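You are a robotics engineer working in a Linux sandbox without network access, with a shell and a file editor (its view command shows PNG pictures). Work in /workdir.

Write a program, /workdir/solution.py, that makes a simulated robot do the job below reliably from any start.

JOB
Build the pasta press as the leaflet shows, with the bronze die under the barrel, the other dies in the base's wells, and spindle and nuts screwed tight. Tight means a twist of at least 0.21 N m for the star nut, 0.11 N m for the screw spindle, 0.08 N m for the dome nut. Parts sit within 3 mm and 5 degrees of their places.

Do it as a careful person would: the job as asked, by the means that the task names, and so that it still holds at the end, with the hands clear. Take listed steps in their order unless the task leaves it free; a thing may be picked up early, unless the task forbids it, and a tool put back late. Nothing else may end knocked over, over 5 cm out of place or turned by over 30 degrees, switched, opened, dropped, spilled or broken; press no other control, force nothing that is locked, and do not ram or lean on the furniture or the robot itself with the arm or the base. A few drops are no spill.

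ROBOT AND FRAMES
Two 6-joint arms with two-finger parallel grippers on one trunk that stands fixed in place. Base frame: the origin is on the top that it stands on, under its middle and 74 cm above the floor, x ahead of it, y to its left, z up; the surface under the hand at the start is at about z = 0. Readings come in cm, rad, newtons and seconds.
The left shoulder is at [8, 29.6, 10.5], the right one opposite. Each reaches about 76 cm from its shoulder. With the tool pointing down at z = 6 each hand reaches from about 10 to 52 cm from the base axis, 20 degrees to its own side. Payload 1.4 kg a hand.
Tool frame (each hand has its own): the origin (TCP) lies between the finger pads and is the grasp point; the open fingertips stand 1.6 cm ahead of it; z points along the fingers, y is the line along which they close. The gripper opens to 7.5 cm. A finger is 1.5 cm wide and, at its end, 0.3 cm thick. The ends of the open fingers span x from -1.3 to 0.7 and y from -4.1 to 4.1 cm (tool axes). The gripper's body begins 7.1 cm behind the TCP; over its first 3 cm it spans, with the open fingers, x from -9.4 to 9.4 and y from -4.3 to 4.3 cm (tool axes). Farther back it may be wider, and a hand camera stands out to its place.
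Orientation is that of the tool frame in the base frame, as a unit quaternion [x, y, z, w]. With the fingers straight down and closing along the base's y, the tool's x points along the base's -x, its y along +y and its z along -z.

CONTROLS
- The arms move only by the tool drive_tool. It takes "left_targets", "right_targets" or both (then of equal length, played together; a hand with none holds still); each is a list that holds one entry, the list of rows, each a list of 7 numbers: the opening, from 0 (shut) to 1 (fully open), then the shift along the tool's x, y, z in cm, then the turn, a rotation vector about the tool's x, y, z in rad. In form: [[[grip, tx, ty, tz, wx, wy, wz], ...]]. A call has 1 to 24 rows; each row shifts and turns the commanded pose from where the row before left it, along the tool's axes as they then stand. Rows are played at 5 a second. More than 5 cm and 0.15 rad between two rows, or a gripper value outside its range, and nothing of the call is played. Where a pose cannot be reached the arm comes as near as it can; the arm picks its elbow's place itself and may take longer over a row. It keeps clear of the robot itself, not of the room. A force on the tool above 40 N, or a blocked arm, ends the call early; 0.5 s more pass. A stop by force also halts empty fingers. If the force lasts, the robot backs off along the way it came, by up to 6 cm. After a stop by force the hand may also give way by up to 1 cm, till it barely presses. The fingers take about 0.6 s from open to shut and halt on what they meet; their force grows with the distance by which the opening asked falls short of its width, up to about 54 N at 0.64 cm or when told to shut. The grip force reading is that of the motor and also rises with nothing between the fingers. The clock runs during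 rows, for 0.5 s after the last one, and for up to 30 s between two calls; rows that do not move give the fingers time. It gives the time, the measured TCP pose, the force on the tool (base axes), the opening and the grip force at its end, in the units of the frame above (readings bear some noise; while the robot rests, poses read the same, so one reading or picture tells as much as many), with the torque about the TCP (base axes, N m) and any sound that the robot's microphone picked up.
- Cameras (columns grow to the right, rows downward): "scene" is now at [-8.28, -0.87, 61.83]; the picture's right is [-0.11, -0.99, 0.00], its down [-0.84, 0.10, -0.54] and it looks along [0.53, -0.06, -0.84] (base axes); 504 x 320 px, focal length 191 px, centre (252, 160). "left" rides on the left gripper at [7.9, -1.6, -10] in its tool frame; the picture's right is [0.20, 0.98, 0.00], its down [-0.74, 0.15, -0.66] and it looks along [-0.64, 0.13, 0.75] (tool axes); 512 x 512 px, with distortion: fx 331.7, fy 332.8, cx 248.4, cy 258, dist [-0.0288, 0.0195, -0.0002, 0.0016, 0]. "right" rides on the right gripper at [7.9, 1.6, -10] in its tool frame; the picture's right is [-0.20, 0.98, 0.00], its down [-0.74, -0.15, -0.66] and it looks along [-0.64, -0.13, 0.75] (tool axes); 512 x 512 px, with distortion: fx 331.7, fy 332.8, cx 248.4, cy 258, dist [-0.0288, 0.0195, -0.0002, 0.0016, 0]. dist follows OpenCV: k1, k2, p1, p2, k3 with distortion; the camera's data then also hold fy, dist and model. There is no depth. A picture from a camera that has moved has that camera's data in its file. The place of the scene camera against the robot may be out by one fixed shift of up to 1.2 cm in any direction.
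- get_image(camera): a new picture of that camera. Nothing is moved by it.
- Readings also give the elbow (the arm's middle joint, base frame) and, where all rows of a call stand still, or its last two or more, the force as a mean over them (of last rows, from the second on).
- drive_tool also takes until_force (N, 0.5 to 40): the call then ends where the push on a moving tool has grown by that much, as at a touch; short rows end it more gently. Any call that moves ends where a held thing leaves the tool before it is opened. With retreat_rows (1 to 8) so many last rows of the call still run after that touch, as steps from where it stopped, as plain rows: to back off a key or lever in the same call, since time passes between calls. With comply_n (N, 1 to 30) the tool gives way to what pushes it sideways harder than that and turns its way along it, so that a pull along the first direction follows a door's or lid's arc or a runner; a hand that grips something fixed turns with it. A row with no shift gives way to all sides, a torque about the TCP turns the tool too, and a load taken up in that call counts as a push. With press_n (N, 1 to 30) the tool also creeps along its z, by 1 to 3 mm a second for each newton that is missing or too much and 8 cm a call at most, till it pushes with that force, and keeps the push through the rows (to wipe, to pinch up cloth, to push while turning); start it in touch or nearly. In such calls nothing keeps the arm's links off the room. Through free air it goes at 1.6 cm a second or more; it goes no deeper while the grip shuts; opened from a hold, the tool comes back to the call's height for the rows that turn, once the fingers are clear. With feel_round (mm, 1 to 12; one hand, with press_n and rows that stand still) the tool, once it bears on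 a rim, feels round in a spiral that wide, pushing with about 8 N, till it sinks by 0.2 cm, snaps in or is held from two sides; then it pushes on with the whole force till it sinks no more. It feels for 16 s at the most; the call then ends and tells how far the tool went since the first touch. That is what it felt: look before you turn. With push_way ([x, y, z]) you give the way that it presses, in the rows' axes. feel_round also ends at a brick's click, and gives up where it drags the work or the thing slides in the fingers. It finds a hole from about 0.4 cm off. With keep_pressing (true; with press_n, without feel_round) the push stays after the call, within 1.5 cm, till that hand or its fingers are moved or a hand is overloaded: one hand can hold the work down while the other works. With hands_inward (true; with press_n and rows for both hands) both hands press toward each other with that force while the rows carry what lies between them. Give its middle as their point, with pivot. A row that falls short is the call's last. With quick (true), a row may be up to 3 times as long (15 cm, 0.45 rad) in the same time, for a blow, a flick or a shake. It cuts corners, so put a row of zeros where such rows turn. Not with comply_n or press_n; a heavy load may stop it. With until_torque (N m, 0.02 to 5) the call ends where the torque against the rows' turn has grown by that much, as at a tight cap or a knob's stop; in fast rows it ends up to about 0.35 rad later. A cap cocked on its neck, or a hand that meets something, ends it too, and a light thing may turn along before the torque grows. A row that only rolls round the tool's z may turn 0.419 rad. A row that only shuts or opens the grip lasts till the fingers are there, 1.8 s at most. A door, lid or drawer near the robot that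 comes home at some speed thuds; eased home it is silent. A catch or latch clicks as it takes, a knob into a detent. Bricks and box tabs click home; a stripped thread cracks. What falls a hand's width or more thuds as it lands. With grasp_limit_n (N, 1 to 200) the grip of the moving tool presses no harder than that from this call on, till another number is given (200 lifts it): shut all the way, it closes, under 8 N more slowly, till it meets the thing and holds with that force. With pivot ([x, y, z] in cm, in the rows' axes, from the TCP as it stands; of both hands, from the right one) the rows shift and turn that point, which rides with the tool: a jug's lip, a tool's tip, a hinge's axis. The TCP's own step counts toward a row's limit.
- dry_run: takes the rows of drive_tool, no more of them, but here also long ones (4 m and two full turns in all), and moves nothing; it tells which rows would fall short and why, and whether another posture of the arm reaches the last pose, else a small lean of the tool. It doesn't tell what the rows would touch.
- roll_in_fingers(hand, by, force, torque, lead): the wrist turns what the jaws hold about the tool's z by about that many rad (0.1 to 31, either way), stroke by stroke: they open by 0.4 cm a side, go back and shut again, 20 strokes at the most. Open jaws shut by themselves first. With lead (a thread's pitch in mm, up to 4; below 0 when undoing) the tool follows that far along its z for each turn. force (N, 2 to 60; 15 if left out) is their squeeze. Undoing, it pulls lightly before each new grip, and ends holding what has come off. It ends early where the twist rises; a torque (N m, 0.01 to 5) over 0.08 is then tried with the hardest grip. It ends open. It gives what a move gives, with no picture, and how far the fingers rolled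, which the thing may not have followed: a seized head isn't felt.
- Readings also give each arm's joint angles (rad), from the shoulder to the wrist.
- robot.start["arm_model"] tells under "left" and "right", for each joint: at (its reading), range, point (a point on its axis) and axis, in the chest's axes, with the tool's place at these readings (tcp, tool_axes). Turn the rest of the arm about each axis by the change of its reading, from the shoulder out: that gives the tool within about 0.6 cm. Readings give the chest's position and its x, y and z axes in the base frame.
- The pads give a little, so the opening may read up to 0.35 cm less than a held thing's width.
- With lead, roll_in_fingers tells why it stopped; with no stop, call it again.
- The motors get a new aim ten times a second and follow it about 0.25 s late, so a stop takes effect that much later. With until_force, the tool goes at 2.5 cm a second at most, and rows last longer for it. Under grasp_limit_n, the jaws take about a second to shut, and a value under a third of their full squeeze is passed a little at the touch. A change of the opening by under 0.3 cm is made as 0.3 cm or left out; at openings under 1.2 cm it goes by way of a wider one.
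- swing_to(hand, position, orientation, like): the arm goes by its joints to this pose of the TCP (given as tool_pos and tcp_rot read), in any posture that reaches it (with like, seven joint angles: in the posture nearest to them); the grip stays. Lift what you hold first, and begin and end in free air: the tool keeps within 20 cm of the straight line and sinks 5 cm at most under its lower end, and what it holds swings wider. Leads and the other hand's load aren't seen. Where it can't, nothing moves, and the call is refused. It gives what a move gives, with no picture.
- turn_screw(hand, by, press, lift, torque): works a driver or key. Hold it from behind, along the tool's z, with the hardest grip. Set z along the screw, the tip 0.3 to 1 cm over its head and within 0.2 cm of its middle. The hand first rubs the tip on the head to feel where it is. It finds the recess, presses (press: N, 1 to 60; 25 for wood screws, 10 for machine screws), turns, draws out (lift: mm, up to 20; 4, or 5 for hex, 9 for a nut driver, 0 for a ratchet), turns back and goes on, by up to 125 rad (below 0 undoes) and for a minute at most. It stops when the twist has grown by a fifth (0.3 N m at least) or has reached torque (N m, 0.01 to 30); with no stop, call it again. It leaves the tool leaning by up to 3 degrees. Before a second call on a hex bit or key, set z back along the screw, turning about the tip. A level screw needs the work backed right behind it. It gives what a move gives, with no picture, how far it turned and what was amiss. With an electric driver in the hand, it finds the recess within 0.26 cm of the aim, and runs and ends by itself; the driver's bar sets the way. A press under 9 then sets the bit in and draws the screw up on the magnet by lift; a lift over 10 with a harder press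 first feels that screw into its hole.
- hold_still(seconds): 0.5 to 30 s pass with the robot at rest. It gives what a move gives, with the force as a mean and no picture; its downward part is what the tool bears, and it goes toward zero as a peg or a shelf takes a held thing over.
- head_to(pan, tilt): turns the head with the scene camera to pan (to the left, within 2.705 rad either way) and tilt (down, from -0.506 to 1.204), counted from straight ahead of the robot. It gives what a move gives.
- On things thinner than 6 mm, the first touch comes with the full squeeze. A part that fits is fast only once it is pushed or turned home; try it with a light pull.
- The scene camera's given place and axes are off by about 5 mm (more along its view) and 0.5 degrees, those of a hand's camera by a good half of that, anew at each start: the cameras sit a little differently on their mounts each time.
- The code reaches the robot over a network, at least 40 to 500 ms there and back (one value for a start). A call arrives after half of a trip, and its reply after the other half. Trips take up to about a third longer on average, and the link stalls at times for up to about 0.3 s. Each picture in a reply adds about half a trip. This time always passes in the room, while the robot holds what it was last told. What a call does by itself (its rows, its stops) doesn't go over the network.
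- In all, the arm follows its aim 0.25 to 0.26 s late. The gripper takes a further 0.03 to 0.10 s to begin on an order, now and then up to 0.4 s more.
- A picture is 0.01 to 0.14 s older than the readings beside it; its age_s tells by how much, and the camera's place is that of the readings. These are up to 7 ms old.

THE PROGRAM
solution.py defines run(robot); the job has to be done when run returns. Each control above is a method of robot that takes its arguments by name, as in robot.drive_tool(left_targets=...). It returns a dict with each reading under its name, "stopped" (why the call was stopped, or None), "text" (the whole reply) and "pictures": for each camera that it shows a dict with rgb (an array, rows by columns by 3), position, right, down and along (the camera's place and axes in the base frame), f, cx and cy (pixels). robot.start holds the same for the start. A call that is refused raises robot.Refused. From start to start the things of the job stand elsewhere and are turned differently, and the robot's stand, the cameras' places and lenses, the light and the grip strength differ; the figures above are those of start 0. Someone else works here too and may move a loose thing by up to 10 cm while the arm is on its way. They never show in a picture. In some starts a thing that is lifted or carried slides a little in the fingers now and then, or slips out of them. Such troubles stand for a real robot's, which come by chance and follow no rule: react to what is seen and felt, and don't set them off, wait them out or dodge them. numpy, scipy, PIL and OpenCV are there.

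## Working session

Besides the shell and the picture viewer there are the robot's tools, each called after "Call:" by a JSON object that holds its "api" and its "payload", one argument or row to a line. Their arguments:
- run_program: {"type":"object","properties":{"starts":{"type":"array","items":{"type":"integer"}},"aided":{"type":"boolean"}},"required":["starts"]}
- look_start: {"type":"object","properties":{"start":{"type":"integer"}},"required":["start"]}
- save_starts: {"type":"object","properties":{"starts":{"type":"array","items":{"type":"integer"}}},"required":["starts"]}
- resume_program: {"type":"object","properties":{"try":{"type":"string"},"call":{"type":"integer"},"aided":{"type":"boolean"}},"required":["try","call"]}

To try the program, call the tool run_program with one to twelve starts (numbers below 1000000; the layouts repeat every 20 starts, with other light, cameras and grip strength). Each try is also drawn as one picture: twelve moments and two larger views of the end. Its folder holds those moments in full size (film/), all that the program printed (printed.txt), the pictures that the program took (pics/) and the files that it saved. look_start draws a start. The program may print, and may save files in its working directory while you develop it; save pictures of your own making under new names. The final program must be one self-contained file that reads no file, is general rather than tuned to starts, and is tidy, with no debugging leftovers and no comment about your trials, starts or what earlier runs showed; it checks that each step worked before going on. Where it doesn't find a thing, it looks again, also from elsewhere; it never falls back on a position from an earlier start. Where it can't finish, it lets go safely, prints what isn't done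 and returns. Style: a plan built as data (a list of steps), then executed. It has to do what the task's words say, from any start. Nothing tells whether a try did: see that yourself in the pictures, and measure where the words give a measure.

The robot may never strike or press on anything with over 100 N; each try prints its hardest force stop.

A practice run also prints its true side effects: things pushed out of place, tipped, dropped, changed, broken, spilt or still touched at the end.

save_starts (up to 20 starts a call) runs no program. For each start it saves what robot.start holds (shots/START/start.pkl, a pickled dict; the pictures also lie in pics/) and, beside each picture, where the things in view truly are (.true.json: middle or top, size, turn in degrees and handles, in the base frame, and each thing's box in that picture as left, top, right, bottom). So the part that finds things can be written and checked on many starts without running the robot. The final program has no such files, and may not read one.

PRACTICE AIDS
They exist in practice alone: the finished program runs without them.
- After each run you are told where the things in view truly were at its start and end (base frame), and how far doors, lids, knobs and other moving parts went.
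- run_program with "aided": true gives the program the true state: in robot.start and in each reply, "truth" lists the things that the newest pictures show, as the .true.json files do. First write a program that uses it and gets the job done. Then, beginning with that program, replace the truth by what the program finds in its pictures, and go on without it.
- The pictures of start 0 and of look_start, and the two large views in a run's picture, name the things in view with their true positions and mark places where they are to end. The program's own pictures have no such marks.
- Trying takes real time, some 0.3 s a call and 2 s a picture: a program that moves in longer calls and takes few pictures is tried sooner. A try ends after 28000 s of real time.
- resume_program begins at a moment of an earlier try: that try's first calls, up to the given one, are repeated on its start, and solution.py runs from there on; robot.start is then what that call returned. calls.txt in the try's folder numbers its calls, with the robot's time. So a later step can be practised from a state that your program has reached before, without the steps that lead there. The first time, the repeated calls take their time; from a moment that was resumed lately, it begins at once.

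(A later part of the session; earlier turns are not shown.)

```bash
cd /workdir && cat src/30* src/40*
```

```text
# ---------------------------------------------------------------- fitting edges to pictures

LINEAR = ((np.arange(256) / 255) ** 2.2).astype(np.float32)


def camera_pose(picture):
    axes = np.column_stack([picture['right'], picture['down'], picture['along']])
    return pose(Rotation.from_matrix(axes).as_matrix(), picture['position'])


class View:
    """A picture, and the frame of the camera that took it."""

    def __init__(self, picture, camera):
        self.camera, self.pose = camera, camera.pose
        self.rgb = np.asarray(picture['rgb'], np.uint8)
        self.light = cv2.GaussianBlur(LINEAR[self.rgb], (0, 0), 0.7)
        self.focal = np.array([picture['f'], picture.get('fy', picture['f'])])
        self.centre = np.array([picture['cx'], picture['cy']]) - 0.5
        self.distortion = np.array(picture.get('dist', np.zeros(5)))
        self._map_edges()

    def _map_edges(self):
        """Thin edges as doubled-angle vectors, blurred to three widths."""
        smooth = cv2.GaussianBlur(self.rgb.astype(np.float32), (0, 0), 1.0)
        gx, gy = cv2.Sobel(smooth, -1, 1, 0, scale=1 / 8), cv2.Sobel(smooth, -1, 0, 1, scale=1 / 8)
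        a, b = (gx * gx - gy * gy).sum(2), 2 * (gx * gy).sum(2)
        size, angle = np.sqrt(np.hypot(a, b)), np.arctan2(b, a)
        v, u = np.indices(size.shape, np.float32)
        du, dv = np.cos(angle / 2), np.sin(angle / 2)
        ridge = np.all([size >= cv2.remap(size, u + s * du, v + s * dv, cv2.INTER_LINEAR) for s in BOTH], 0)
        self.grain = 2.0 * float(np.median(size)) + 1.5
        weight = ridge * size ** 2 / (size ** 2 + self.grain ** 2)
        vectors = np.dstack([weight * np.cos(angle), weight * np.sin(angle)]).astype(np.float32)
        self.maps = {blur: cv2.GaussianBlur(vectors, (0, 0), blur) * (2.5 * blur) for blur in (1, 2, 4)}

    @property
    def eye(self):
        return self.pose[:3, 3]

    def project(self, points):
        local = apply(inv(self.pose), points)
        depth = np.maximum(local[..., 2], 0.5)
        x, y = np.clip(local[..., 0] / depth, -3, 3), np.clip(local[..., 1] / depth, -3, 3)
        k1, k2, p1, p2, _ = self.distortion
        r2 = x * x + y * y
        grow = 1 + k1 * r2 + k2 * r2 * r2
        bent = np.stack([x * grow + 2 * p1 * x * y + p2 * (r2 + 2 * x * x),
                         y * grow + 2 * p2 * x * y + p1 * (r2 + 2 * y * y)], -1)
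        return np.where(local[..., 2:] > 0.5, bent * self.focal + self.centre, -999)

    def covers(self, pixels):
        return ((pixels > 3) & (pixels < np.array(self.rgb.shape[1::-1]) - 4)).all(-1)

    def read(self, image, pixels):
        """The values of one of this view's images at pixels; zero outside it."""
        u, v = np.moveaxis(np.clip(pixels + 0.5, 0, np.array(image.shape[1::-1]) - 1).astype(int), -1, 0)
        return image[v, u] * self.covers(pixels)[..., None]

    def tints(self, points):
        """The square root of the light at those of the points that lie in the picture."""
        pixels = self.project(points)
        return np.sqrt(self.read(self.light, pixels[self.covers(pixels)]) + 1e-4)

    def flow(self, points, pivot):
        """How the points' pixels move (n x 2 x 6) under a small shift and turn about pivot."""
        local = apply(inv(self.pose), points)
        J = np.zeros((len(points), 2, 3))
        J[:, 0, 0], J[:, 1, 1] = self.focal[:, None] / local[:, 2]
        J[:, :, 2] = -local[:, :2] * self.focal / local[:, 2:] ** 2
        J = J @ self.pose[:3, :3].T
        return np.concatenate([J, -J @ skew(points - pivot)], 2)

    def crossings(self, pixels, normals, reach):
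        """Offsets and weights of the edges that cross each normal.

        Edges are placed in linear light, where the lens's blur does not shift them.
        """
        offsets = np.arange(-reach - 0.5, reach + 0.75, 0.5)
        along = normals[:, None, ::-1] * [-1, 1]
        profile = 0
        for side in (-1.5, 0, 1.5):
            at = (pixels[:, None] + offsets[:, None] * normals[:, None] + side * along).astype(np.float32)
            profile = profile + cv2.remap(self.light, at, None, cv2.INTER_CUBIC, borderMode=cv2.BORDER_REPLICATE) / 3
        change = norm(profile[:, 2:] - profile[:, :-2])
        a, b, c = change[:, :-2], change[:, 1:-1], change[:, 2:]
        peak = (b > a) & (b >= c)
        contrast = 116 * b / (profile[:, 2:-2].mean(2).clip(0) + 0.01) ** 0.55
        weight = peak * contrast ** 2 / (contrast ** 2 + self.grain ** 2)
        weight *= 0.35 + 0.65 * contrast / (contrast.max(1, keepdims=True) + 1e-6)
        return offsets[2:-2] + 0.25 * peak * (a - c) / np.minimum(a - 2 * b + c, -1e-9), weight


def outline(shape, eye, step):
    """Points and tangents, about step apart, on those edges of a shape that an eye sees."""
    found = []  # points, tangents, and the ways in which the points must border on air

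    def circle(s, radius, z, outward, up):
        n = ring(int(np.clip(2 * np.pi * radius / step, 10, 72)))
        found.append((n * radius + [s.x, s.y, z], np.cross([0, 0, 1], n), n * outward + [0, 0, up]))

    def line(p, q, air):
        way = np.subtract(q, p)
        count = int(np.clip(norm(way) / step, 1, 50))
        found.append((p + (np.arange(count)[:, None] + 0.5) / count * way,
                      np.tile(way / norm(way), (count, 1)), np.tile(air, (count, 1))))

    for s in shape:
        if s.form == 'line':
            line(s[1:4], s[4:7], [0, 0, 0])
        elif s.form == 'box':
            for k in BOTH:
                for z, up in ((s.z0, 1), (s.z1, -1)):
                    line([s.x - s.a, s.y + k * s.b, z], [s.x + s.a, s.y + k * s.b, z], [0, k, up])
                    line([s.x + k * s.a, s.y - s.b, z], [s.x + k * s.a, s.y + s.b, z], [k, 0, up])
                for m in BOTH:
                    line([s.x + k * s.a, s.y + m * s.b, s.z0], [s.x + k * s.a, s.y + m * s.b, s.z1], [k, m, 0])
        elif s.form == 'tube':
            for z, up in ((s.z0, 1), (s.z1, -1)):
                circle(s, s.a, z, 1, up)
                if s.b:
                    circle(s, s.b, z, -1, up)
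            x, y = eye[:2] - [s.x, s.y]
            for k in BOTH:
                n = rz(np.arctan2(y, x) + k * np.arccos(min(1, s.a / np.hypot(x, y))))[:, 0]
                line(n * s.a + [s.x, s.y, s.z0], n * s.a + [s.x, s.y, s.z1], n)
        elif s.form == 'mark':
            circle(s, s.a, s.z1, 0, 1)
        elif s.form == 'torus':
            n = ring(int(np.clip(2 * np.pi * s.a / step, 16, 60)))
            core, along = n * (s.a + s.b) / 2 + [s.x, s.y, (s.z0 + s.z1) / 2], np.cross([0, 0, 1], n)
            side = np.cross(along, eye - core)
            side /= norm(side)[:, None]
            found.extend((core + k * side * (s.a - s.b) / 2, along, k * side) for k in BOTH)
        elif s.form == 'dome':
            middle = np.array([s.x, s.y, s.z1 - s.a])
            u = np.cross(eye - middle, [0, 0, 1])
            v = np.cross(u, eye - middle)
            u, v = u / norm(u), v / norm(v)
            angle = np.linspace(0.3, np.pi - 0.3, 16)[:, None]
            n = np.cos(angle) * u + np.sin(angle) * v
            found.append((middle + s.a * n, np.cos(angle) * v - np.sin(angle) * u, n))
    points, tangents, air = (np.concatenate(column) for column in zip(*found))
    keep = np.ones(len(points), bool)
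    for s in shape:
        if s.form in ('box', 'tube'):
            keep &= (distance(s, points + 0.04 * air) >= 0) & ~hides(s, points, eye)
    return points[keep], tangents[keep]


Fit = namedtuple('Fit', 'z information share count')
NO_FIT = Fit(None, None, 0.0, 0)


class Match:
    """The fit of a shape to a view. The shape may move from pose T by spread @ z about pivot,
    with z a priori standard normal; hidden(points) tells what other things cover."""

    def __init__(self, view, shape, T, spread, pivot, hidden):
        self.view, self.shape, self.T, self.spread, self.pivot, self.hidden = view, shape, T, spread, pivot, hidden

    def edges(self, z):
        """Points, pixels and pixel normals of the visible edges."""
        view, T = self.view, nudge(self.T, self.spread @ z, self.pivot)
        range_ = norm(view.eye - self.pivot)
        points, tangents = outline(self.shape, apply(inv(T), view.eye), 4 * range_ / view.focal[0])
        points = apply(T, points)
        pixels = view.project(points)
        along = view.project(points + 0.01 * tangents @ T[:3, :3].T) - pixels
        keep = view.covers(pixels) & (norm(along) > 0.002 * view.focal[0] / range_)
        if keep.any():
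            keep[keep] = ~self.hidden(points[keep])
        return points[keep], pixels[keep], along[keep, ::-1] * [-1, 1] / norm(along[keep])[:, None]

    def search(self):
        """A few good values of z, by random trials that narrow down."""
        size = self.spread.shape[1]
        points, pixels, normals = self.edges(np.zeros(size))
        if len(points) < 8:
            return []
        random = np.random.default_rng(1)
        some = random.permutation(len(points))[:160]
        flow = self.view.flow(points[some], self.pivot) @ self.spread
        values, axes = np.linalg.eigh(np.einsum('nik,nil->kl', flow, flow) / len(some))
        widths = np.sqrt(np.maximum(values, 1e-9))
        if widths.max() < 1.3:
            return [np.zeros(size)]
        pixels, flow = pixels[some].astype(np.float32), flow.reshape(-1, size).astype(np.float32)
        nx, ny = normals[some].T.astype(np.float32)
        doubled = np.column_stack([nx * nx - ny * ny, 2 * nx * ny])
        trials = 1.3 * random.standard_normal((int(np.clip(12 * np.prod(np.maximum(widths / 4, 1)), 200, 9000)), size))
        trials[0] = 0
        for blur, keep, jitter in ((4, 30, 4), (4, 24, 3), (2, 16, 2), (2, 12, 1.5), (1, 8, 1), (1, 6, 0.6), (1, 3, 0)):
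            at = pixels + (trials.astype(np.float32) @ flow.T).reshape(len(trials), -1, 2)
            agreement = (cv2.remap(self.view.maps[blur], at, None, cv2.INTER_LINEAR) * doubled).sum(2)
            order = np.argsort(0.004 * (trials ** 2).sum(1) - np.minimum(agreement, 0.8).mean(1))
            moves, best = trials @ axes * widths, []
            while len(order) and len(best) < keep:
                best.append(order[0])
                order = order[norm(moves[order] - moves[order[0]]) > 1.5 * blur + 1]
            trials = trials[best]
            if jitter:
                steps = random.standard_normal((len(best), 24, size)) * np.minimum(jitter / widths, 0.6) @ axes.T
                steps[:, 0] = 0
                trials = (trials[:, None] + steps).reshape(-1, size)
        return list(trials)

    def refine(self, z, rounds=((1.6, 1.2, 1.0), (1.0, 0.8, 0.7), (0.7, 0.7, 0.7))):
        """The fit to a fraction of a pixel, with the share of the edge points that met an edge."""
        for widths in rounds:
            points, pixels, normals = self.edges(z)
            if len(points) < 8:
                return NO_FIT
            flow = self.view.flow(points, self.pivot + self.spread[:3] @ z)
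            J = np.einsum('ni,nij->nj', normals, flow) @ self.spread
            offsets, weights = self.view.crossings(pixels, normals, 4)
            step = np.zeros(len(z))
            for width in widths:
                votes = weights * np.exp(-0.5 * ((offsets - (J @ step)[:, None]) / width) ** 2)
                total = votes.sum(1)
                trust = total / (total + 0.15) / 1.2 ** 2
                information = (J.T * trust) @ J + np.eye(len(z))
                step = np.linalg.solve(information, J.T @ (trust * (votes * offsets).sum(1) / (total + 1e-9)) - z)
            z = z + step
        return Fit(z, information, float(np.minimum(total / 0.6, 1).mean()), len(points))

    def best(self):
        def merit(fit):
            return fit.share * fit.count / (fit.count + 10) - 0.004 * fit.z @ fit.z if fit.count else -1
        fits = [self.refine(z, ((1.6, 1.2, 1.0, 0.8),)) for z in self.search()]
        fit = max(fits, key=merit, default=NO_FIT)
        return self.refine(fit.z, ((1.0, 0.8, 0.7), (0.7, 0.7, 0.7))) if fit.count else NO_FIT


CELL = 2.0  # the table is searched in squares of this size


def sightings(view, kind, shape, cells, count):
    """The poses at which colour and edges speak most for a thing that stands in one of these cells."""
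    step = CELL / (4 if kind.radius < 6 else 2 if kind.radius < 10 else 1)
    offsets = np.arange((step - CELL) / 2, CELL / 2, step)
    spots = (cells @ [1, 1j, 0] + (offsets[:, None] + 1j * offsets).reshape(-1, 1)).ravel()
    away = spots - view.eye @ [1, 1j, 0]
    eye = np.array([-np.median(np.abs(away)), 0, view.eye[2]])
    blur = min(view.maps, key=lambda blur: abs(blur - 0.8 * step * view.focal[0] / norm(eye)))
    table = view.tints(cells)
    table = table[np.argsort(table[:, 2])[len(table) // 2:]].mean(0)
    tinted = (norm(np.sqrt(view.light) / table - TINTS[kind.colour]) < 0.4)[..., None]

    def pixels(points, which):
        level = spots[which, None] + (away / np.abs(away))[which, None] * (points @ [1, 1j, 0])
        return view.project(np.dstack(np.broadcast_arrays(level.real, level.imag, points[:, 2])))

    found = []
    for yaw in np.arange(0, 2 * np.pi / kind.fold, 1.2 * step / kind.radius) if kind.fold else [0.0]:
        turn = rz(yaw)
        which = np.flatnonzero(view.read(tinted, pixels(kind.core @ turn.T, slice(None))).mean((1, 2)) > 0.45)
        points, tangents = outline(shape, eye @ turn, kind.radius / 4)
        some = np.linspace(0, len(points) - 1, min(len(points), 70)).astype(int)
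        at = pixels(points[some] @ turn.T, which)
        along = (pixels((points + 0.01 * tangents)[some] @ turn.T, which) - at) @ [1, 1j] + 1e-9
        agreement = -(view.read(view.maps[blur], at) @ [1, -1j] * (along / np.abs(along)) ** 2).real
        found.append(np.column_stack([np.minimum(agreement, 0.8).mean(1), spots[which].real, spots[which].imag,
                                      yaw + np.angle(away[which])]))
    found, poses = np.concatenate(found), []
    while len(found) and len(poses) < count:
        _, x, y, yaw = found[np.argmax(found[:, 0])]
        poses.append(upright(x, y, 0, yaw))
        found = found[(norm(found[:, 1:3] - [x, y]) > 2 + step) | (np.cos(kind.fold * (found[:, 3] - yaw)) < 0) & (kind.fold == 1)]
    return poses, step


# ---------------------------------------------------------------- what the robot believes

class Belief:
    """The joint covariance of all errors. Each owner holds six of them and takes their corrections."""

    def __init__(self):
        self.covariance, self.owners = np.zeros((0, 0)), []

    def admit(self, owner):
        self.owners.append(owner)
        self.covariance = np.pad(self.covariance, (0, 6))
        return slice(len(self.covariance) - 6, len(self.covariance))

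    def loosen(self, slot, spread, keep=1.0):
        """Scales a slot's errors by keep and adds new ones, given as six deviations or a 6 x 6 factor."""
        spread = np.diag(spread) if np.ndim(spread) == 1 else spread
        self.covariance[slot] *= keep
        self.covariance[:, slot] *= keep
        self.covariance[slot, slot] += spread @ spread.T

    def spread(self, jacobian, noise=0.0):
        """A 6 x k factor of the covariance of a move."""
        scale = np.array([1, 1, 1, 10, 10, 10])
        values, axes = np.linalg.eigh((jacobian @ self.covariance @ jacobian.T + noise) * scale * scale[:, None])
        real = values > 1e-8
        return axes[:, real] * np.sqrt(values[real]) / scale[:, None]

    def update(self, jacobian, spread, fit):
        gain = self.covariance @ jacobian.T @ np.linalg.pinv(spread).T
        self.covariance -= gain @ (np.eye(len(fit.z)) - np.linalg.inv(fit.information)) @ gain.T
        self.covariance = (self.covariance + self.covariance.T) / 2
        for owner, error in zip(self.owners, (gain @ fit.z).reshape(-1, 6)):
            owner.correct(error)


class Frame:
    """An uncertain pose, relative to a parent (a frame or an arm) or to the table."""

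    def __init__(self, belief, parent, relative, spread):
        self.belief, self.slot = belief, belief.admit(self)
        self.put(parent, relative, spread)

    def put(self, parent, relative, spread):
        self.parent, self.relative = parent, relative
        self.belief.loosen(self.slot, spread, keep=0.0)

    def loosen(self, spread):
        self.belief.loosen(self.slot, spread)

    @property
    def pose(self):
        return self.relative if self.parent is None else self.parent.pose @ self.relative

    def jacobian(self, point):
        """How a point that rides with this frame moves with all errors."""
        J = np.zeros((6, len(self.belief.covariance))) if self.parent is None else self.parent.jacobian(point)
        J[:, self.slot] += lever(self.pose, point)
        return J

    def correct(self, error):
        self.relative = self.relative @ pose(Rotation.from_rotvec(error[3:]).as_matrix(), error[:3])


class Offsets:
    """Uncertain errors of an arm's six joint readings."""

    def __init__(self, belief, spread):
        self.values, self.slot = np.zeros(6), belief.admit(self)
        belief.loosen(self.slot, spread)

    def correct(self, error):
        self.values = self.values + error


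class Thing(Frame):
    def __init__(self, belief, name):
        self.name, self.lost, self.mounted = name, True, False
        super().__init__(belief, None, np.eye(4), np.zeros(6))

    @property
    def kind(self):
        return KINDS[self.name]

    @property
    def middle(self):
        return apply(self.pose, [0, 0, self.kind.height / 2])

    @property
    def root(self):
        """The thing at the bottom of the pile that this one is in."""
        return self.parent.root if isinstance(self.parent, Thing) else self


def standing(kind, place, turn=0.1, height=0.02):
    """The spread of a thing that stands upright."""
    return np.diag([place, place, height, 0, 0, turn if kind.fold else 0])
```

```bash
cd /workdir && cat src/50*
```

```text
# ---------------------------------------------------------------- an arm

SIDES = {'left': -1, 'right': 1}
JOINT_LOW = np.array([-2.583, -1.536, 0.4, -1.536, 0.035, -2.059])
JOINT_HIGH = np.array([3.019, 2.059, 3.054, 1.536, 3.107, 2.059])
UPPER_ARM, FOREARM, WRIST, HAND = 26.4, np.array([24.5, 0, 6]), 7.4, np.array([4.4, 0, 16.63])
FULL_WIDTH = 7.5

LAG = np.array([6.8, 7.7, 5.0, 10.2, 11.0, 10.9]) * 1e-3    # by which friction holds a joint behind its command
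LOAD_LAG = np.array([0, 0.57, 0.36, 0.87, 1.8, 0]) * 1e-3   # the same, for each cm of the hand's lever on the joint
DROOP = np.array([0, 0.12, 0.15, -0.15, 0.7, 0]) * 1e-3     # by which a joint yields, for each cm of that lever
BACKLASH = np.array([2.8, 0.8, 0.3, 0.2, 1.5, 0.8]) * 1e-3  # by which a link trails its motor
SAG = np.array([0, 5, 6, 2, 0, 0]) * 1e-3
OFFSET_SPREAD = np.array([12, 10, 10, 25, 30, 25]) * 1e-3
DRIFT_SPREAD = np.full(6, 4e-3)                       # the part of the offsets that changes with posture


def cut_block(near, far):
    return np.array([[[[x, y, z] for x in (front, back)] for y in (0, thick)] for z, front, back, thick in (near, far)])


# Cuts through a finger: z along the tool, x of its front and back, and its thickness.
FINGER_CUTS = ((1.55, 0.68, -0.7, 0.3), (-1.5, 0.85, -2.8, 0.65), (-4.4, 0.87, -4.9, 1.9),
               (-5.8, 0.9, -9.0, 2.6), (-7.1, 0.9, -9.4, 2.6))
FINGER_BLOCKS = [cut_block(a, b) for a, b in zip(FINGER_CUTS, FINGER_CUTS[1:])]
RAIL_BLOCK = cut_block((-5.9, 0.9, -9.2, 8.6), (-9.3, 0.5, -9.2, 8.6)) - [0, 4.3, 0]
FINGER_PLANES = [np.unique(ConvexHull(b.reshape(-1, 3)).equations.round(6), axis=0) for b in FINGER_BLOCKS]
RAIL_PLANES = np.unique(ConvexHull(RAIL_BLOCK.reshape(-1, 3)).equations.round(6), axis=0)
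FINGER_POINTS = np.concatenate([lattice(b, step) for b, step in zip(FINGER_BLOCKS, (0.8, 1.2, 1.5, 1.5))])
RAIL_POINTS = lattice(RAIL_BLOCK, 1.3)
# The right hand's motor, camera stalk and camera, as balls (x, y, z, radius); the left hand mirrors it.
HAND_BALLS = np.array([[-4.4, 0, z, 3.0] for z in (-10, -12, -14, -16.5)] + [[-8.5, 0, -11, 1.8]]
                      + [[x, 0.12 * (x + 4.4), -11.5, 0.9] for x in np.arange(-1, 8, 1.2)] + [[8.7, 1.7, -10.9, 1.8]])
# Balls that hold the open fingers and their rail, to keep the two hands apart.
COARSE_BALLS = np.array([[x, y, -6.5, 3.6] for x in (-1.8, -6.5) for y in (-3.4, 3.4)]
                        + [[x, s * 4.2, z, r] for s in BOTH for x, z, r in ((-1.5, -2.5, 2.4), (-0.3, 0.3, 1.5))])
# Balls along the links: weights of the shoulder, elbow, wrist, heel and the heel's axis, then the radius.
LINK_BALLS = np.array([[1 - t, t, 0, 0, 0, 4.0] for t in np.linspace(0, 1, 8)]
                      + [[0, 1 - t, t, 0, 0, 4.2] for t in np.linspace(0, 1, 9)]
                      + [[0, 0, 0.5, 0.5, 0, 3.6], [0, 0, 0, 1, 0, 3.6], [0, 0, 0, 1, 5, 3.4], [0, 0, 0, 1, 7, 3.4]])
ALLOWANCE = 0.04  # for the arm's errors, per cm from the grasp point
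# The edges of the open fingers that the hand's own camera sees, for the near and the far finger.
FINGER_EDGES = {1: ((0.28, 0.67, 2.1), (-0.76, -2.58, -4.16)), -1: ((0.29, 0.6, 2.03), (-0.56, -2.86, -5.21))}


def chain(side, q):
    """The tool's pose, and a point on and the direction of each joint's axis."""
    turn = rz(side * q[0])
    foot = np.array([6, -30 * side, 10.5])
    shoulder = foot + 2 * turn[:, 0]
    elbow = shoulder + UPPER_ARM * (turn @ ry(q[1]))[:, 2]
    wrist = elbow + turn @ ry(q[1] + q[2] - np.pi / 2) @ FOREARM
    link = turn @ ry(q[1] + q[2] + q[3] - np.pi)
    heel = wrist - WRIST * link[:, 2]
    R = link @ rx(-side * (q[4] - np.pi / 2)) @ rz(-side * q[5]) @ DOWN
    axes = np.array([[0, 0, side], turn[:, 1], turn[:, 1], turn[:, 1], -side * link[:, 0], side * R[:, 2]])
    return pose(R, heel + R @ HAND), np.array([foot, shoulder, elbow, wrist, heel, heel]), axes


def joints_for(side, T):
    """The joint angles that give a tool pose, or None if it lies too far away."""
    x, y, z = T[:3, 3] - T[:3, :3] @ HAND - [6, -30 * side, 10.5]
    turn = np.arctan2(y, x)
    M = rz(-turn) @ T[:3, :3] @ DOWN
    pitch = np.arctan2(M[0, 2], M[2, 2])
    r, z = np.hypot(x, y) - 2 + WRIST * np.sin(pitch), z + WRIST * np.cos(pitch)
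    forearm = norm(FOREARM)
    cosine = (r * r + z * z - UPPER_ARM ** 2 - forearm ** 2) / (2 * UPPER_ARM * forearm)
    if abs(cosine) > 1:
        return None
    bend = np.arccos(cosine)
    shoulder = np.arctan2(r, z) - np.arctan2(forearm * np.sin(bend), UPPER_ARM + forearm * cosine)
    elbow = bend + np.arctan2(FOREARM[2], FOREARM[0])
    return np.array([side * turn, shoulder, elbow, pitch + np.pi - shoulder - elbow,
                     side * np.arcsin(np.clip(M[1, 2], -1, 1)) + np.pi / 2, -side * np.arctan2(M[1, 0], M[1, 1])])


def friction(side, q):
    """How far each joint stays behind a moving command, and how far weight pulls it off."""
    T, points, axes = chain(side, q)
    levers = (np.cross(apply(T, [-4.4, 0, -11]) - points, [0, 0, -1]) * axes).sum(1)
    levers[1] = (levers[1] + UPPER_ARM * np.sin(q[1])) / 2
    return LAG + LOAD_LAG * np.abs(levers), DROOP * levers


def leeway(q):
    """How far the joints are from their limits."""
    return -1.0 if q is None else min((q - JOINT_LOW).min(), (JOINT_HIGH - q).min())


def sweep(change):
    """About how far a change of the joints moves the arm's fastest point."""
    return norm(change * [55, 55, 45, 32, 26, 14])


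def carry(T, balls):
    return np.column_stack([apply(T, balls[:, :3]), balls[:, 3]])


def between(a, b):
    """The least distance between two sets of balls."""
    return (cdist(a[:, :3], b[:, :3]) - a[:, 3:] - b[:, 3]).min()


class Body(namedtuple('Body', 'links coarse fine')):
    def gaps(self, obstacles):
        """The room from the table and from each obstacle, up to 4 cm."""
        links = obstacles.gaps(self.links[4:]).min(1)
        hand = obstacles.gaps(self.coarse).min(1)
        close = hand < 3
        hand[close] = obstacles.gaps(self.fine, close).min(1)
        table = min((balls[:, 2] - balls[:, 3]).min() for balls in (self.links[4:], self.fine))
        return np.append(table, np.minimum(links, hand)).clip(max=4)

    def apart(self, other):
        return between(np.vstack(self[:2]), np.vstack(other[:2]))

    @property
    def elbow_room(self):
        """The room between the hand and its own upper arm."""
        return between(self.links[:7], np.vstack([self.links[len(LINK_BALLS):], self.coarse])) + 1


def behind(planes, points, eye, grow):
    """Which points a convex block hides from an eye."""
    depth = -(points @ planes[:, :3].T + planes[:, 3] - grow)
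    rate = (eye - points) @ planes[:, :3].T + 1e-12
    enter = np.where(rate < 0, depth / rate, 0).max(1)
    return np.maximum(enter, 0) < np.where(rate > 0, depth / rate, 1).min(1)


class Arm:
    """An arm: its state as read, its true pose as believed, and its moves."""

    def __init__(self, robot, belief, name):
        self.robot, self.belief, self.name, self.side = robot, belief, name, SIDES[name]
        self.foot = shift(6, -30 * self.side, 10.5)
        self.mount = Frame(belief, None, self.foot @ pose(ry(-0.01), (0, 0, -0.25)), [0.5, 0.3, 0.25, 0.006, 0.008, 0.003])
        self.offsets, self.drift = Offsets(belief, OFFSET_SPREAD), Offsets(belief, DRIFT_SPREAD)
        self.command = self.read_pose(robot.start)
        self.q = joints_for(self.side, self.command)
        self.goal = self.q.copy()
        self.heading = np.zeros(6)  # -1 to 1: the way that each joint moved last
        self.trim = np.zeros(6)     # added to the commands
        self.adrift = False
        self.width, self.grip, self.load = robot.start[name + '_grip_width'], 1.0, None
        self.rest = joints_for(self.side, aim((22, -42 * self.side, 26), -30 * self.side, 40))
        self.calibrations = 0
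        self.lens = inv(self.command) @ camera_pose(robot.start['pictures'][name])
        self.camera = Frame(belief, self, self.lens, [0.3, 0.3, 0.3, 0.005, 0.005, 0.005])

    # The model.

    def read_pose(self, reply):
        return pose(Rotation.from_quat(reply[self.name + '_tcp_rot']).as_matrix(), reply[self.name + '_tool_pos'])

    def note_pose(self, T):
        q = joints_for(self.side, T)
        keep = np.exp(-norm(q - self.q) / 0.8)
        self.drift.values = keep * self.drift.values
        self.belief.loosen(self.drift.slot, DRIFT_SPREAD * np.sqrt(1 - keep ** 2), keep)
        self.q = q

    def note(self, reply):
        self.note_pose(self.read_pose(reply))
        self.width = reply[self.name + '_grip_width']

    @property
    def error(self):
        return self.offsets.values + self.drift.values + SAG - BACKLASH * self.heading

    def chain(self, q):
        T, points, axes = chain(self.side, q + self.error)
        move = self.mount.relative @ inv(self.foot)
        return move @ T, apply(move, points), axes @ move[:3, :3].T

    @property
    def pose(self):
        return self.chain(self.q)[0]

    def jacobian(self, point):
        _, points, axes = self.chain(self.q)
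        J = self.mount.jacobian(point)
        J[:, self.offsets.slot] = J[:, self.drift.slot] = np.hstack([np.cross(axes, point - points), axes]).T
        return J

    def solve(self, T):
        """The joint readings at which the tool truly has this pose, or None."""
        q = joints_for(self.side, self.foot @ inv(self.mount.relative) @ T)
        q = None if q is None else q - self.error
        return q if leeway(q) > 0.02 else None

    def finger_edges(self):
        lines = []
        for near, (thickness, back) in FINGER_EDGES.items():
            def at(x, y, z):
                return x, (y + self.width / 2) * near * self.side, z
            outer = [at(x, y, z) for x, y, z in zip((0.65, 0.85, 0.85), thickness, (1.46, -1.48, -4.9))]
            inner = [at(0.65, 0, 1.46)] + [at(x, 0, z) for x, z in zip(back, (1.46, -1.48, -4.9))]
            path = outer[::-1] + inner
            lines += [Solid('line', *p, *q) for p, q in zip(path, path[1:])]
        return lines

    def link_balls(self, q):
        """The tool's pose, and balls for the upper arm, the forearm, the wrist and the hand's motor and camera."""
        T, points, axes = self.chain(q)
        links = LINK_BALLS[:, :5] @ np.vstack([points[1:5], -self.side * axes[4]])
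        return T, np.vstack([np.column_stack([links, LINK_BALLS[:, 5]]), carry(T, HAND_BALLS * [1, self.side, 1, 1])])

    def body(self, q, width, loaded=True):
        """Balls round the arm and its load, and fine ones for the fingers and the load alone."""
        T, links = self.link_balls(q)
        coarse, fine = [COARSE_BALLS], [(FINGER_POINTS + [0, width / 2, 0]) * [1, s, 1] for s in BOTH] + [RAIL_POINTS]
        if self.load and loaded:
            fine.append(apply(self.load.relative, self.load.kind.skin))
            coarse.append(np.insert(fine[-1][::3], 3, 1.0, 1))
        fine = np.vstack(fine)
        links[:, 3] += np.minimum(ALLOWANCE * norm(links[:, :3] - T[:3, 3]), 1.0)
        return Body(links, carry(T, np.vstack(coarse)), carry(T, np.column_stack([fine, ALLOWANCE * norm(fine)])))

    def hides(self, points, eye, q=None, width=None, grow=0.08):
        """Which points the arm hides from an eye."""
        T, balls = self.link_balls(self.q if q is None else q)
        local, seen_from = apply(inv(T), points), apply(inv(T), eye)
        hidden = behind(RAIL_PLANES, local, seen_from, 2 * grow)
        half = [0, (self.width if width is None else width) / 2, 0]
        for s in BOTH:
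            for planes in FINGER_PLANES:
                hidden |= behind(planes, local * [1, s, 1] - half, seen_from * [1, s, 1] - half, grow)
        if norm(seen_from - self.lens[:3, 3]) > 3:
            way, to_balls = points - eye, balls[:, :3] - eye
            part = np.clip(way @ to_balls.T / (way ** 2).sum(1)[:, None], 0, 1)
            hidden |= (norm(part[..., None] * way[:, None] - to_balls) < balls[:, 3]).any(1)
        return hidden

    # The moves.

    def lead(self, q):
        """The command that brings the joints to these readings."""
        lag, droop = friction(self.side, q)
        return q + self.heading * lag - droop + self.trim

    def row(self, T):
        """The row that takes the command to a pose, rounded as the robot plays it."""
        step = twist(inv(self.command) @ T)
        step = np.append(step[:3].round(2), step[3:].round(4))
        self.command = self.command @ pose(Rotation.from_rotvec(step[3:]).as_matrix(), step[:3])
        return [float(self.grip)] + step.tolist()

    def follow(self, path, grips=None, **options):
        """Moves through joint readings, about one a row, each command leading by what friction holds back."""
        rows, at = [], joints_for(self.side, self.command)
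        for q, self.grip in zip(path, grips or [self.grip] * len(path)):
            self.heading = np.clip(self.heading + (q - self.goal) / 0.001, -1, 1)
            self.goal = q
            lead = np.clip(self.lead(q), JOINT_LOW + 0.002, JOINT_HIGH - 0.002)
            step = twist(inv(self.command) @ chain(self.side, lead)[0])
            for between_ in np.linspace(at, lead, int(max(norm(step[:3]) / 4.6, norm(step[3:]) / 0.14)) + 2)[1:]:
                rows.append(self.row(chain(self.side, between_)[0]))
            at = lead
        for first in range(0, len(rows), 24):
            reply = self.robot.drive_tool(**{self.name + '_targets': [rows[first:first + 24]]}, **options)
            self.note(reply)
            if reply['stopped'] or any('out of reach' in key for key in reply):
                self.command, self.goal = self.read_pose(reply), self.q.copy()
                self.heading, self.trim, self.adrift = np.zeros(6), np.zeros(6), True
                raise Halted(f"the {self.name} arm {reply['stopped'] or 'fell short'}")
        return reply

    def realign(self):
        """Sets the command anew, which a stop has left known only roughly."""
        T = chain(self.side, self.lead(self.goal))[0]
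        position, orientation = T[:3, 3].round(2), Rotation.from_matrix(T[:3, :3]).as_quat().round(4)
        self.note(self.robot.swing_to(hand=self.name, position=position.tolist(), orientation=orientation.tolist(),
                                      like=np.insert(self.goal, 2, 0).tolist()))
        self.command, self.adrift = pose(Rotation.from_quat(orientation).as_matrix(), position), False

    def set_width(self, width):
        return self.follow([self.goal] * 2, [width / FULL_WIDTH] * 2)

    def paced(self, waypoints, pace=lambda q: 2.0):
        """Readings along straight lines in joint space, at most pace(q) apart, easing into ends and corners."""
        corners = [self.goal]
        for q in waypoints:
            corners += list(np.linspace(corners[-1], q, int(sweep(q - corners[-1]) / 1.5) + 2)[1:])
        corners = np.array(corners)[np.append(True, sweep(np.diff(corners, axis=0)) > 1e-6)]
        if len(corners) < 3:
            return corners[-1:]
        steps = sweep(np.diff(corners, axis=0))
        bends = sweep(np.diff(np.diff(corners, axis=0) / steps[:, None], axis=0))
        speeds = [0.4] + [min(pace(q), 1.5 / (bend + 0.1)) for q, bend in zip(corners[1:], bends)] + [0.4]
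        marks = np.append(0, np.cumsum(steps))
        speeds = np.sqrt((np.square(speeds) + 2.0 * np.abs(marks[:, None] - marks)).min(1))
        times = np.append(0, np.cumsum(2 * steps / (speeds[1:] + speeds[:-1])))
        rows = np.linspace(0, times[-1], int(times[-1]) + 2)[1:]
        return np.column_stack([np.interp(rows, times, joint) for joint in corners.T])

    def line(self, T, step=1.0):
        """Joint readings along the straight line from the goal to a tool pose."""
        start = self.chain(self.goal)[0]
        move = twist(inv(start) @ T)
        count = int(max(norm(move[:3]), 20 * norm(move[3:])) / step) + 1
        path = [self.solve(start @ pose(Rotation.from_rotvec(move[3:] * t).as_matrix(), move[:3] * t))
                for t in np.linspace(0, 1, count + 1)[1:]]
        if any(q is None for q in path):
            raise Trouble(f'the {self.name} arm cannot reach that far')
        return path

    def slide(self, T, step=1.0, **options):
        """Moves the tool along a straight line, step cm a row."""
        path = self.line(T, step)
        return self.follow(path + path[-1:], **options)

    def move(self, x=0.0, y=0.0, z=0.0, step=1.0, **options):
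        """Shifts the goal along the world's axes."""
        return self.slide(shift(x, y, z) @ self.chain(self.goal)[0], step, **options)

    def approach(self, T, tolerance):
        """Comes to a pose with every joint moving as it must to go on downward.

        Friction then holds each joint back alike each time, so that what is missed can be trimmed away.
        """
        q, onward = self.solve(T), self.solve(shift(z=-0.5) @ T)
        if q is None or onward is None:
            raise Trouble(f'the {self.name} arm cannot reach that far')
        heading = np.where(onward >= q, 1.0, -1.0)
        back = (onward - q) * 0.6 + 0.9 * heading * friction(self.side, q)[0]
        q = q + BACKLASH * (heading - self.heading)
        for gain in (0.75, 0.5, 0.4):
            self.follow([q - back * share for share in (1, 1, 1, 0.7, 0.45, 0.25, 0.1, 0, 0)])
            self.trim = self.trim + gain * (q - self.q)
            miss = self.pose[:3, 3] - T[:3, 3]
            log('   approach', 10 * miss)  # DEBUG
            if norm(miss / tolerance) < 1:
                break

    def wiggle(self, radius):
        """Circles round the goal, out to a radius and back."""
        T = self.chain(self.goal)[0]
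        sizes = radius * np.sin(np.linspace(0.3, np.pi, 22))
        self.follow([self.solve(shift(*size * way) @ T) for size, way in zip(sizes, np.tile(ring(7), (4, 1)))])

    def rise(self):
        """Lifts the hand straight out of whatever stands round it, leaning it as the height demands."""
        T, _, axes = chain(self.side, self.goal)
        self.follow(self.paced([joints_for(self.side, nudge(T, np.append([0, 0, lift], -lean * axes[1]), T[:3, 3]))
                                for lift, lean in ((3, 0.09), (9, 0.45), (12, 0.62))]))
```

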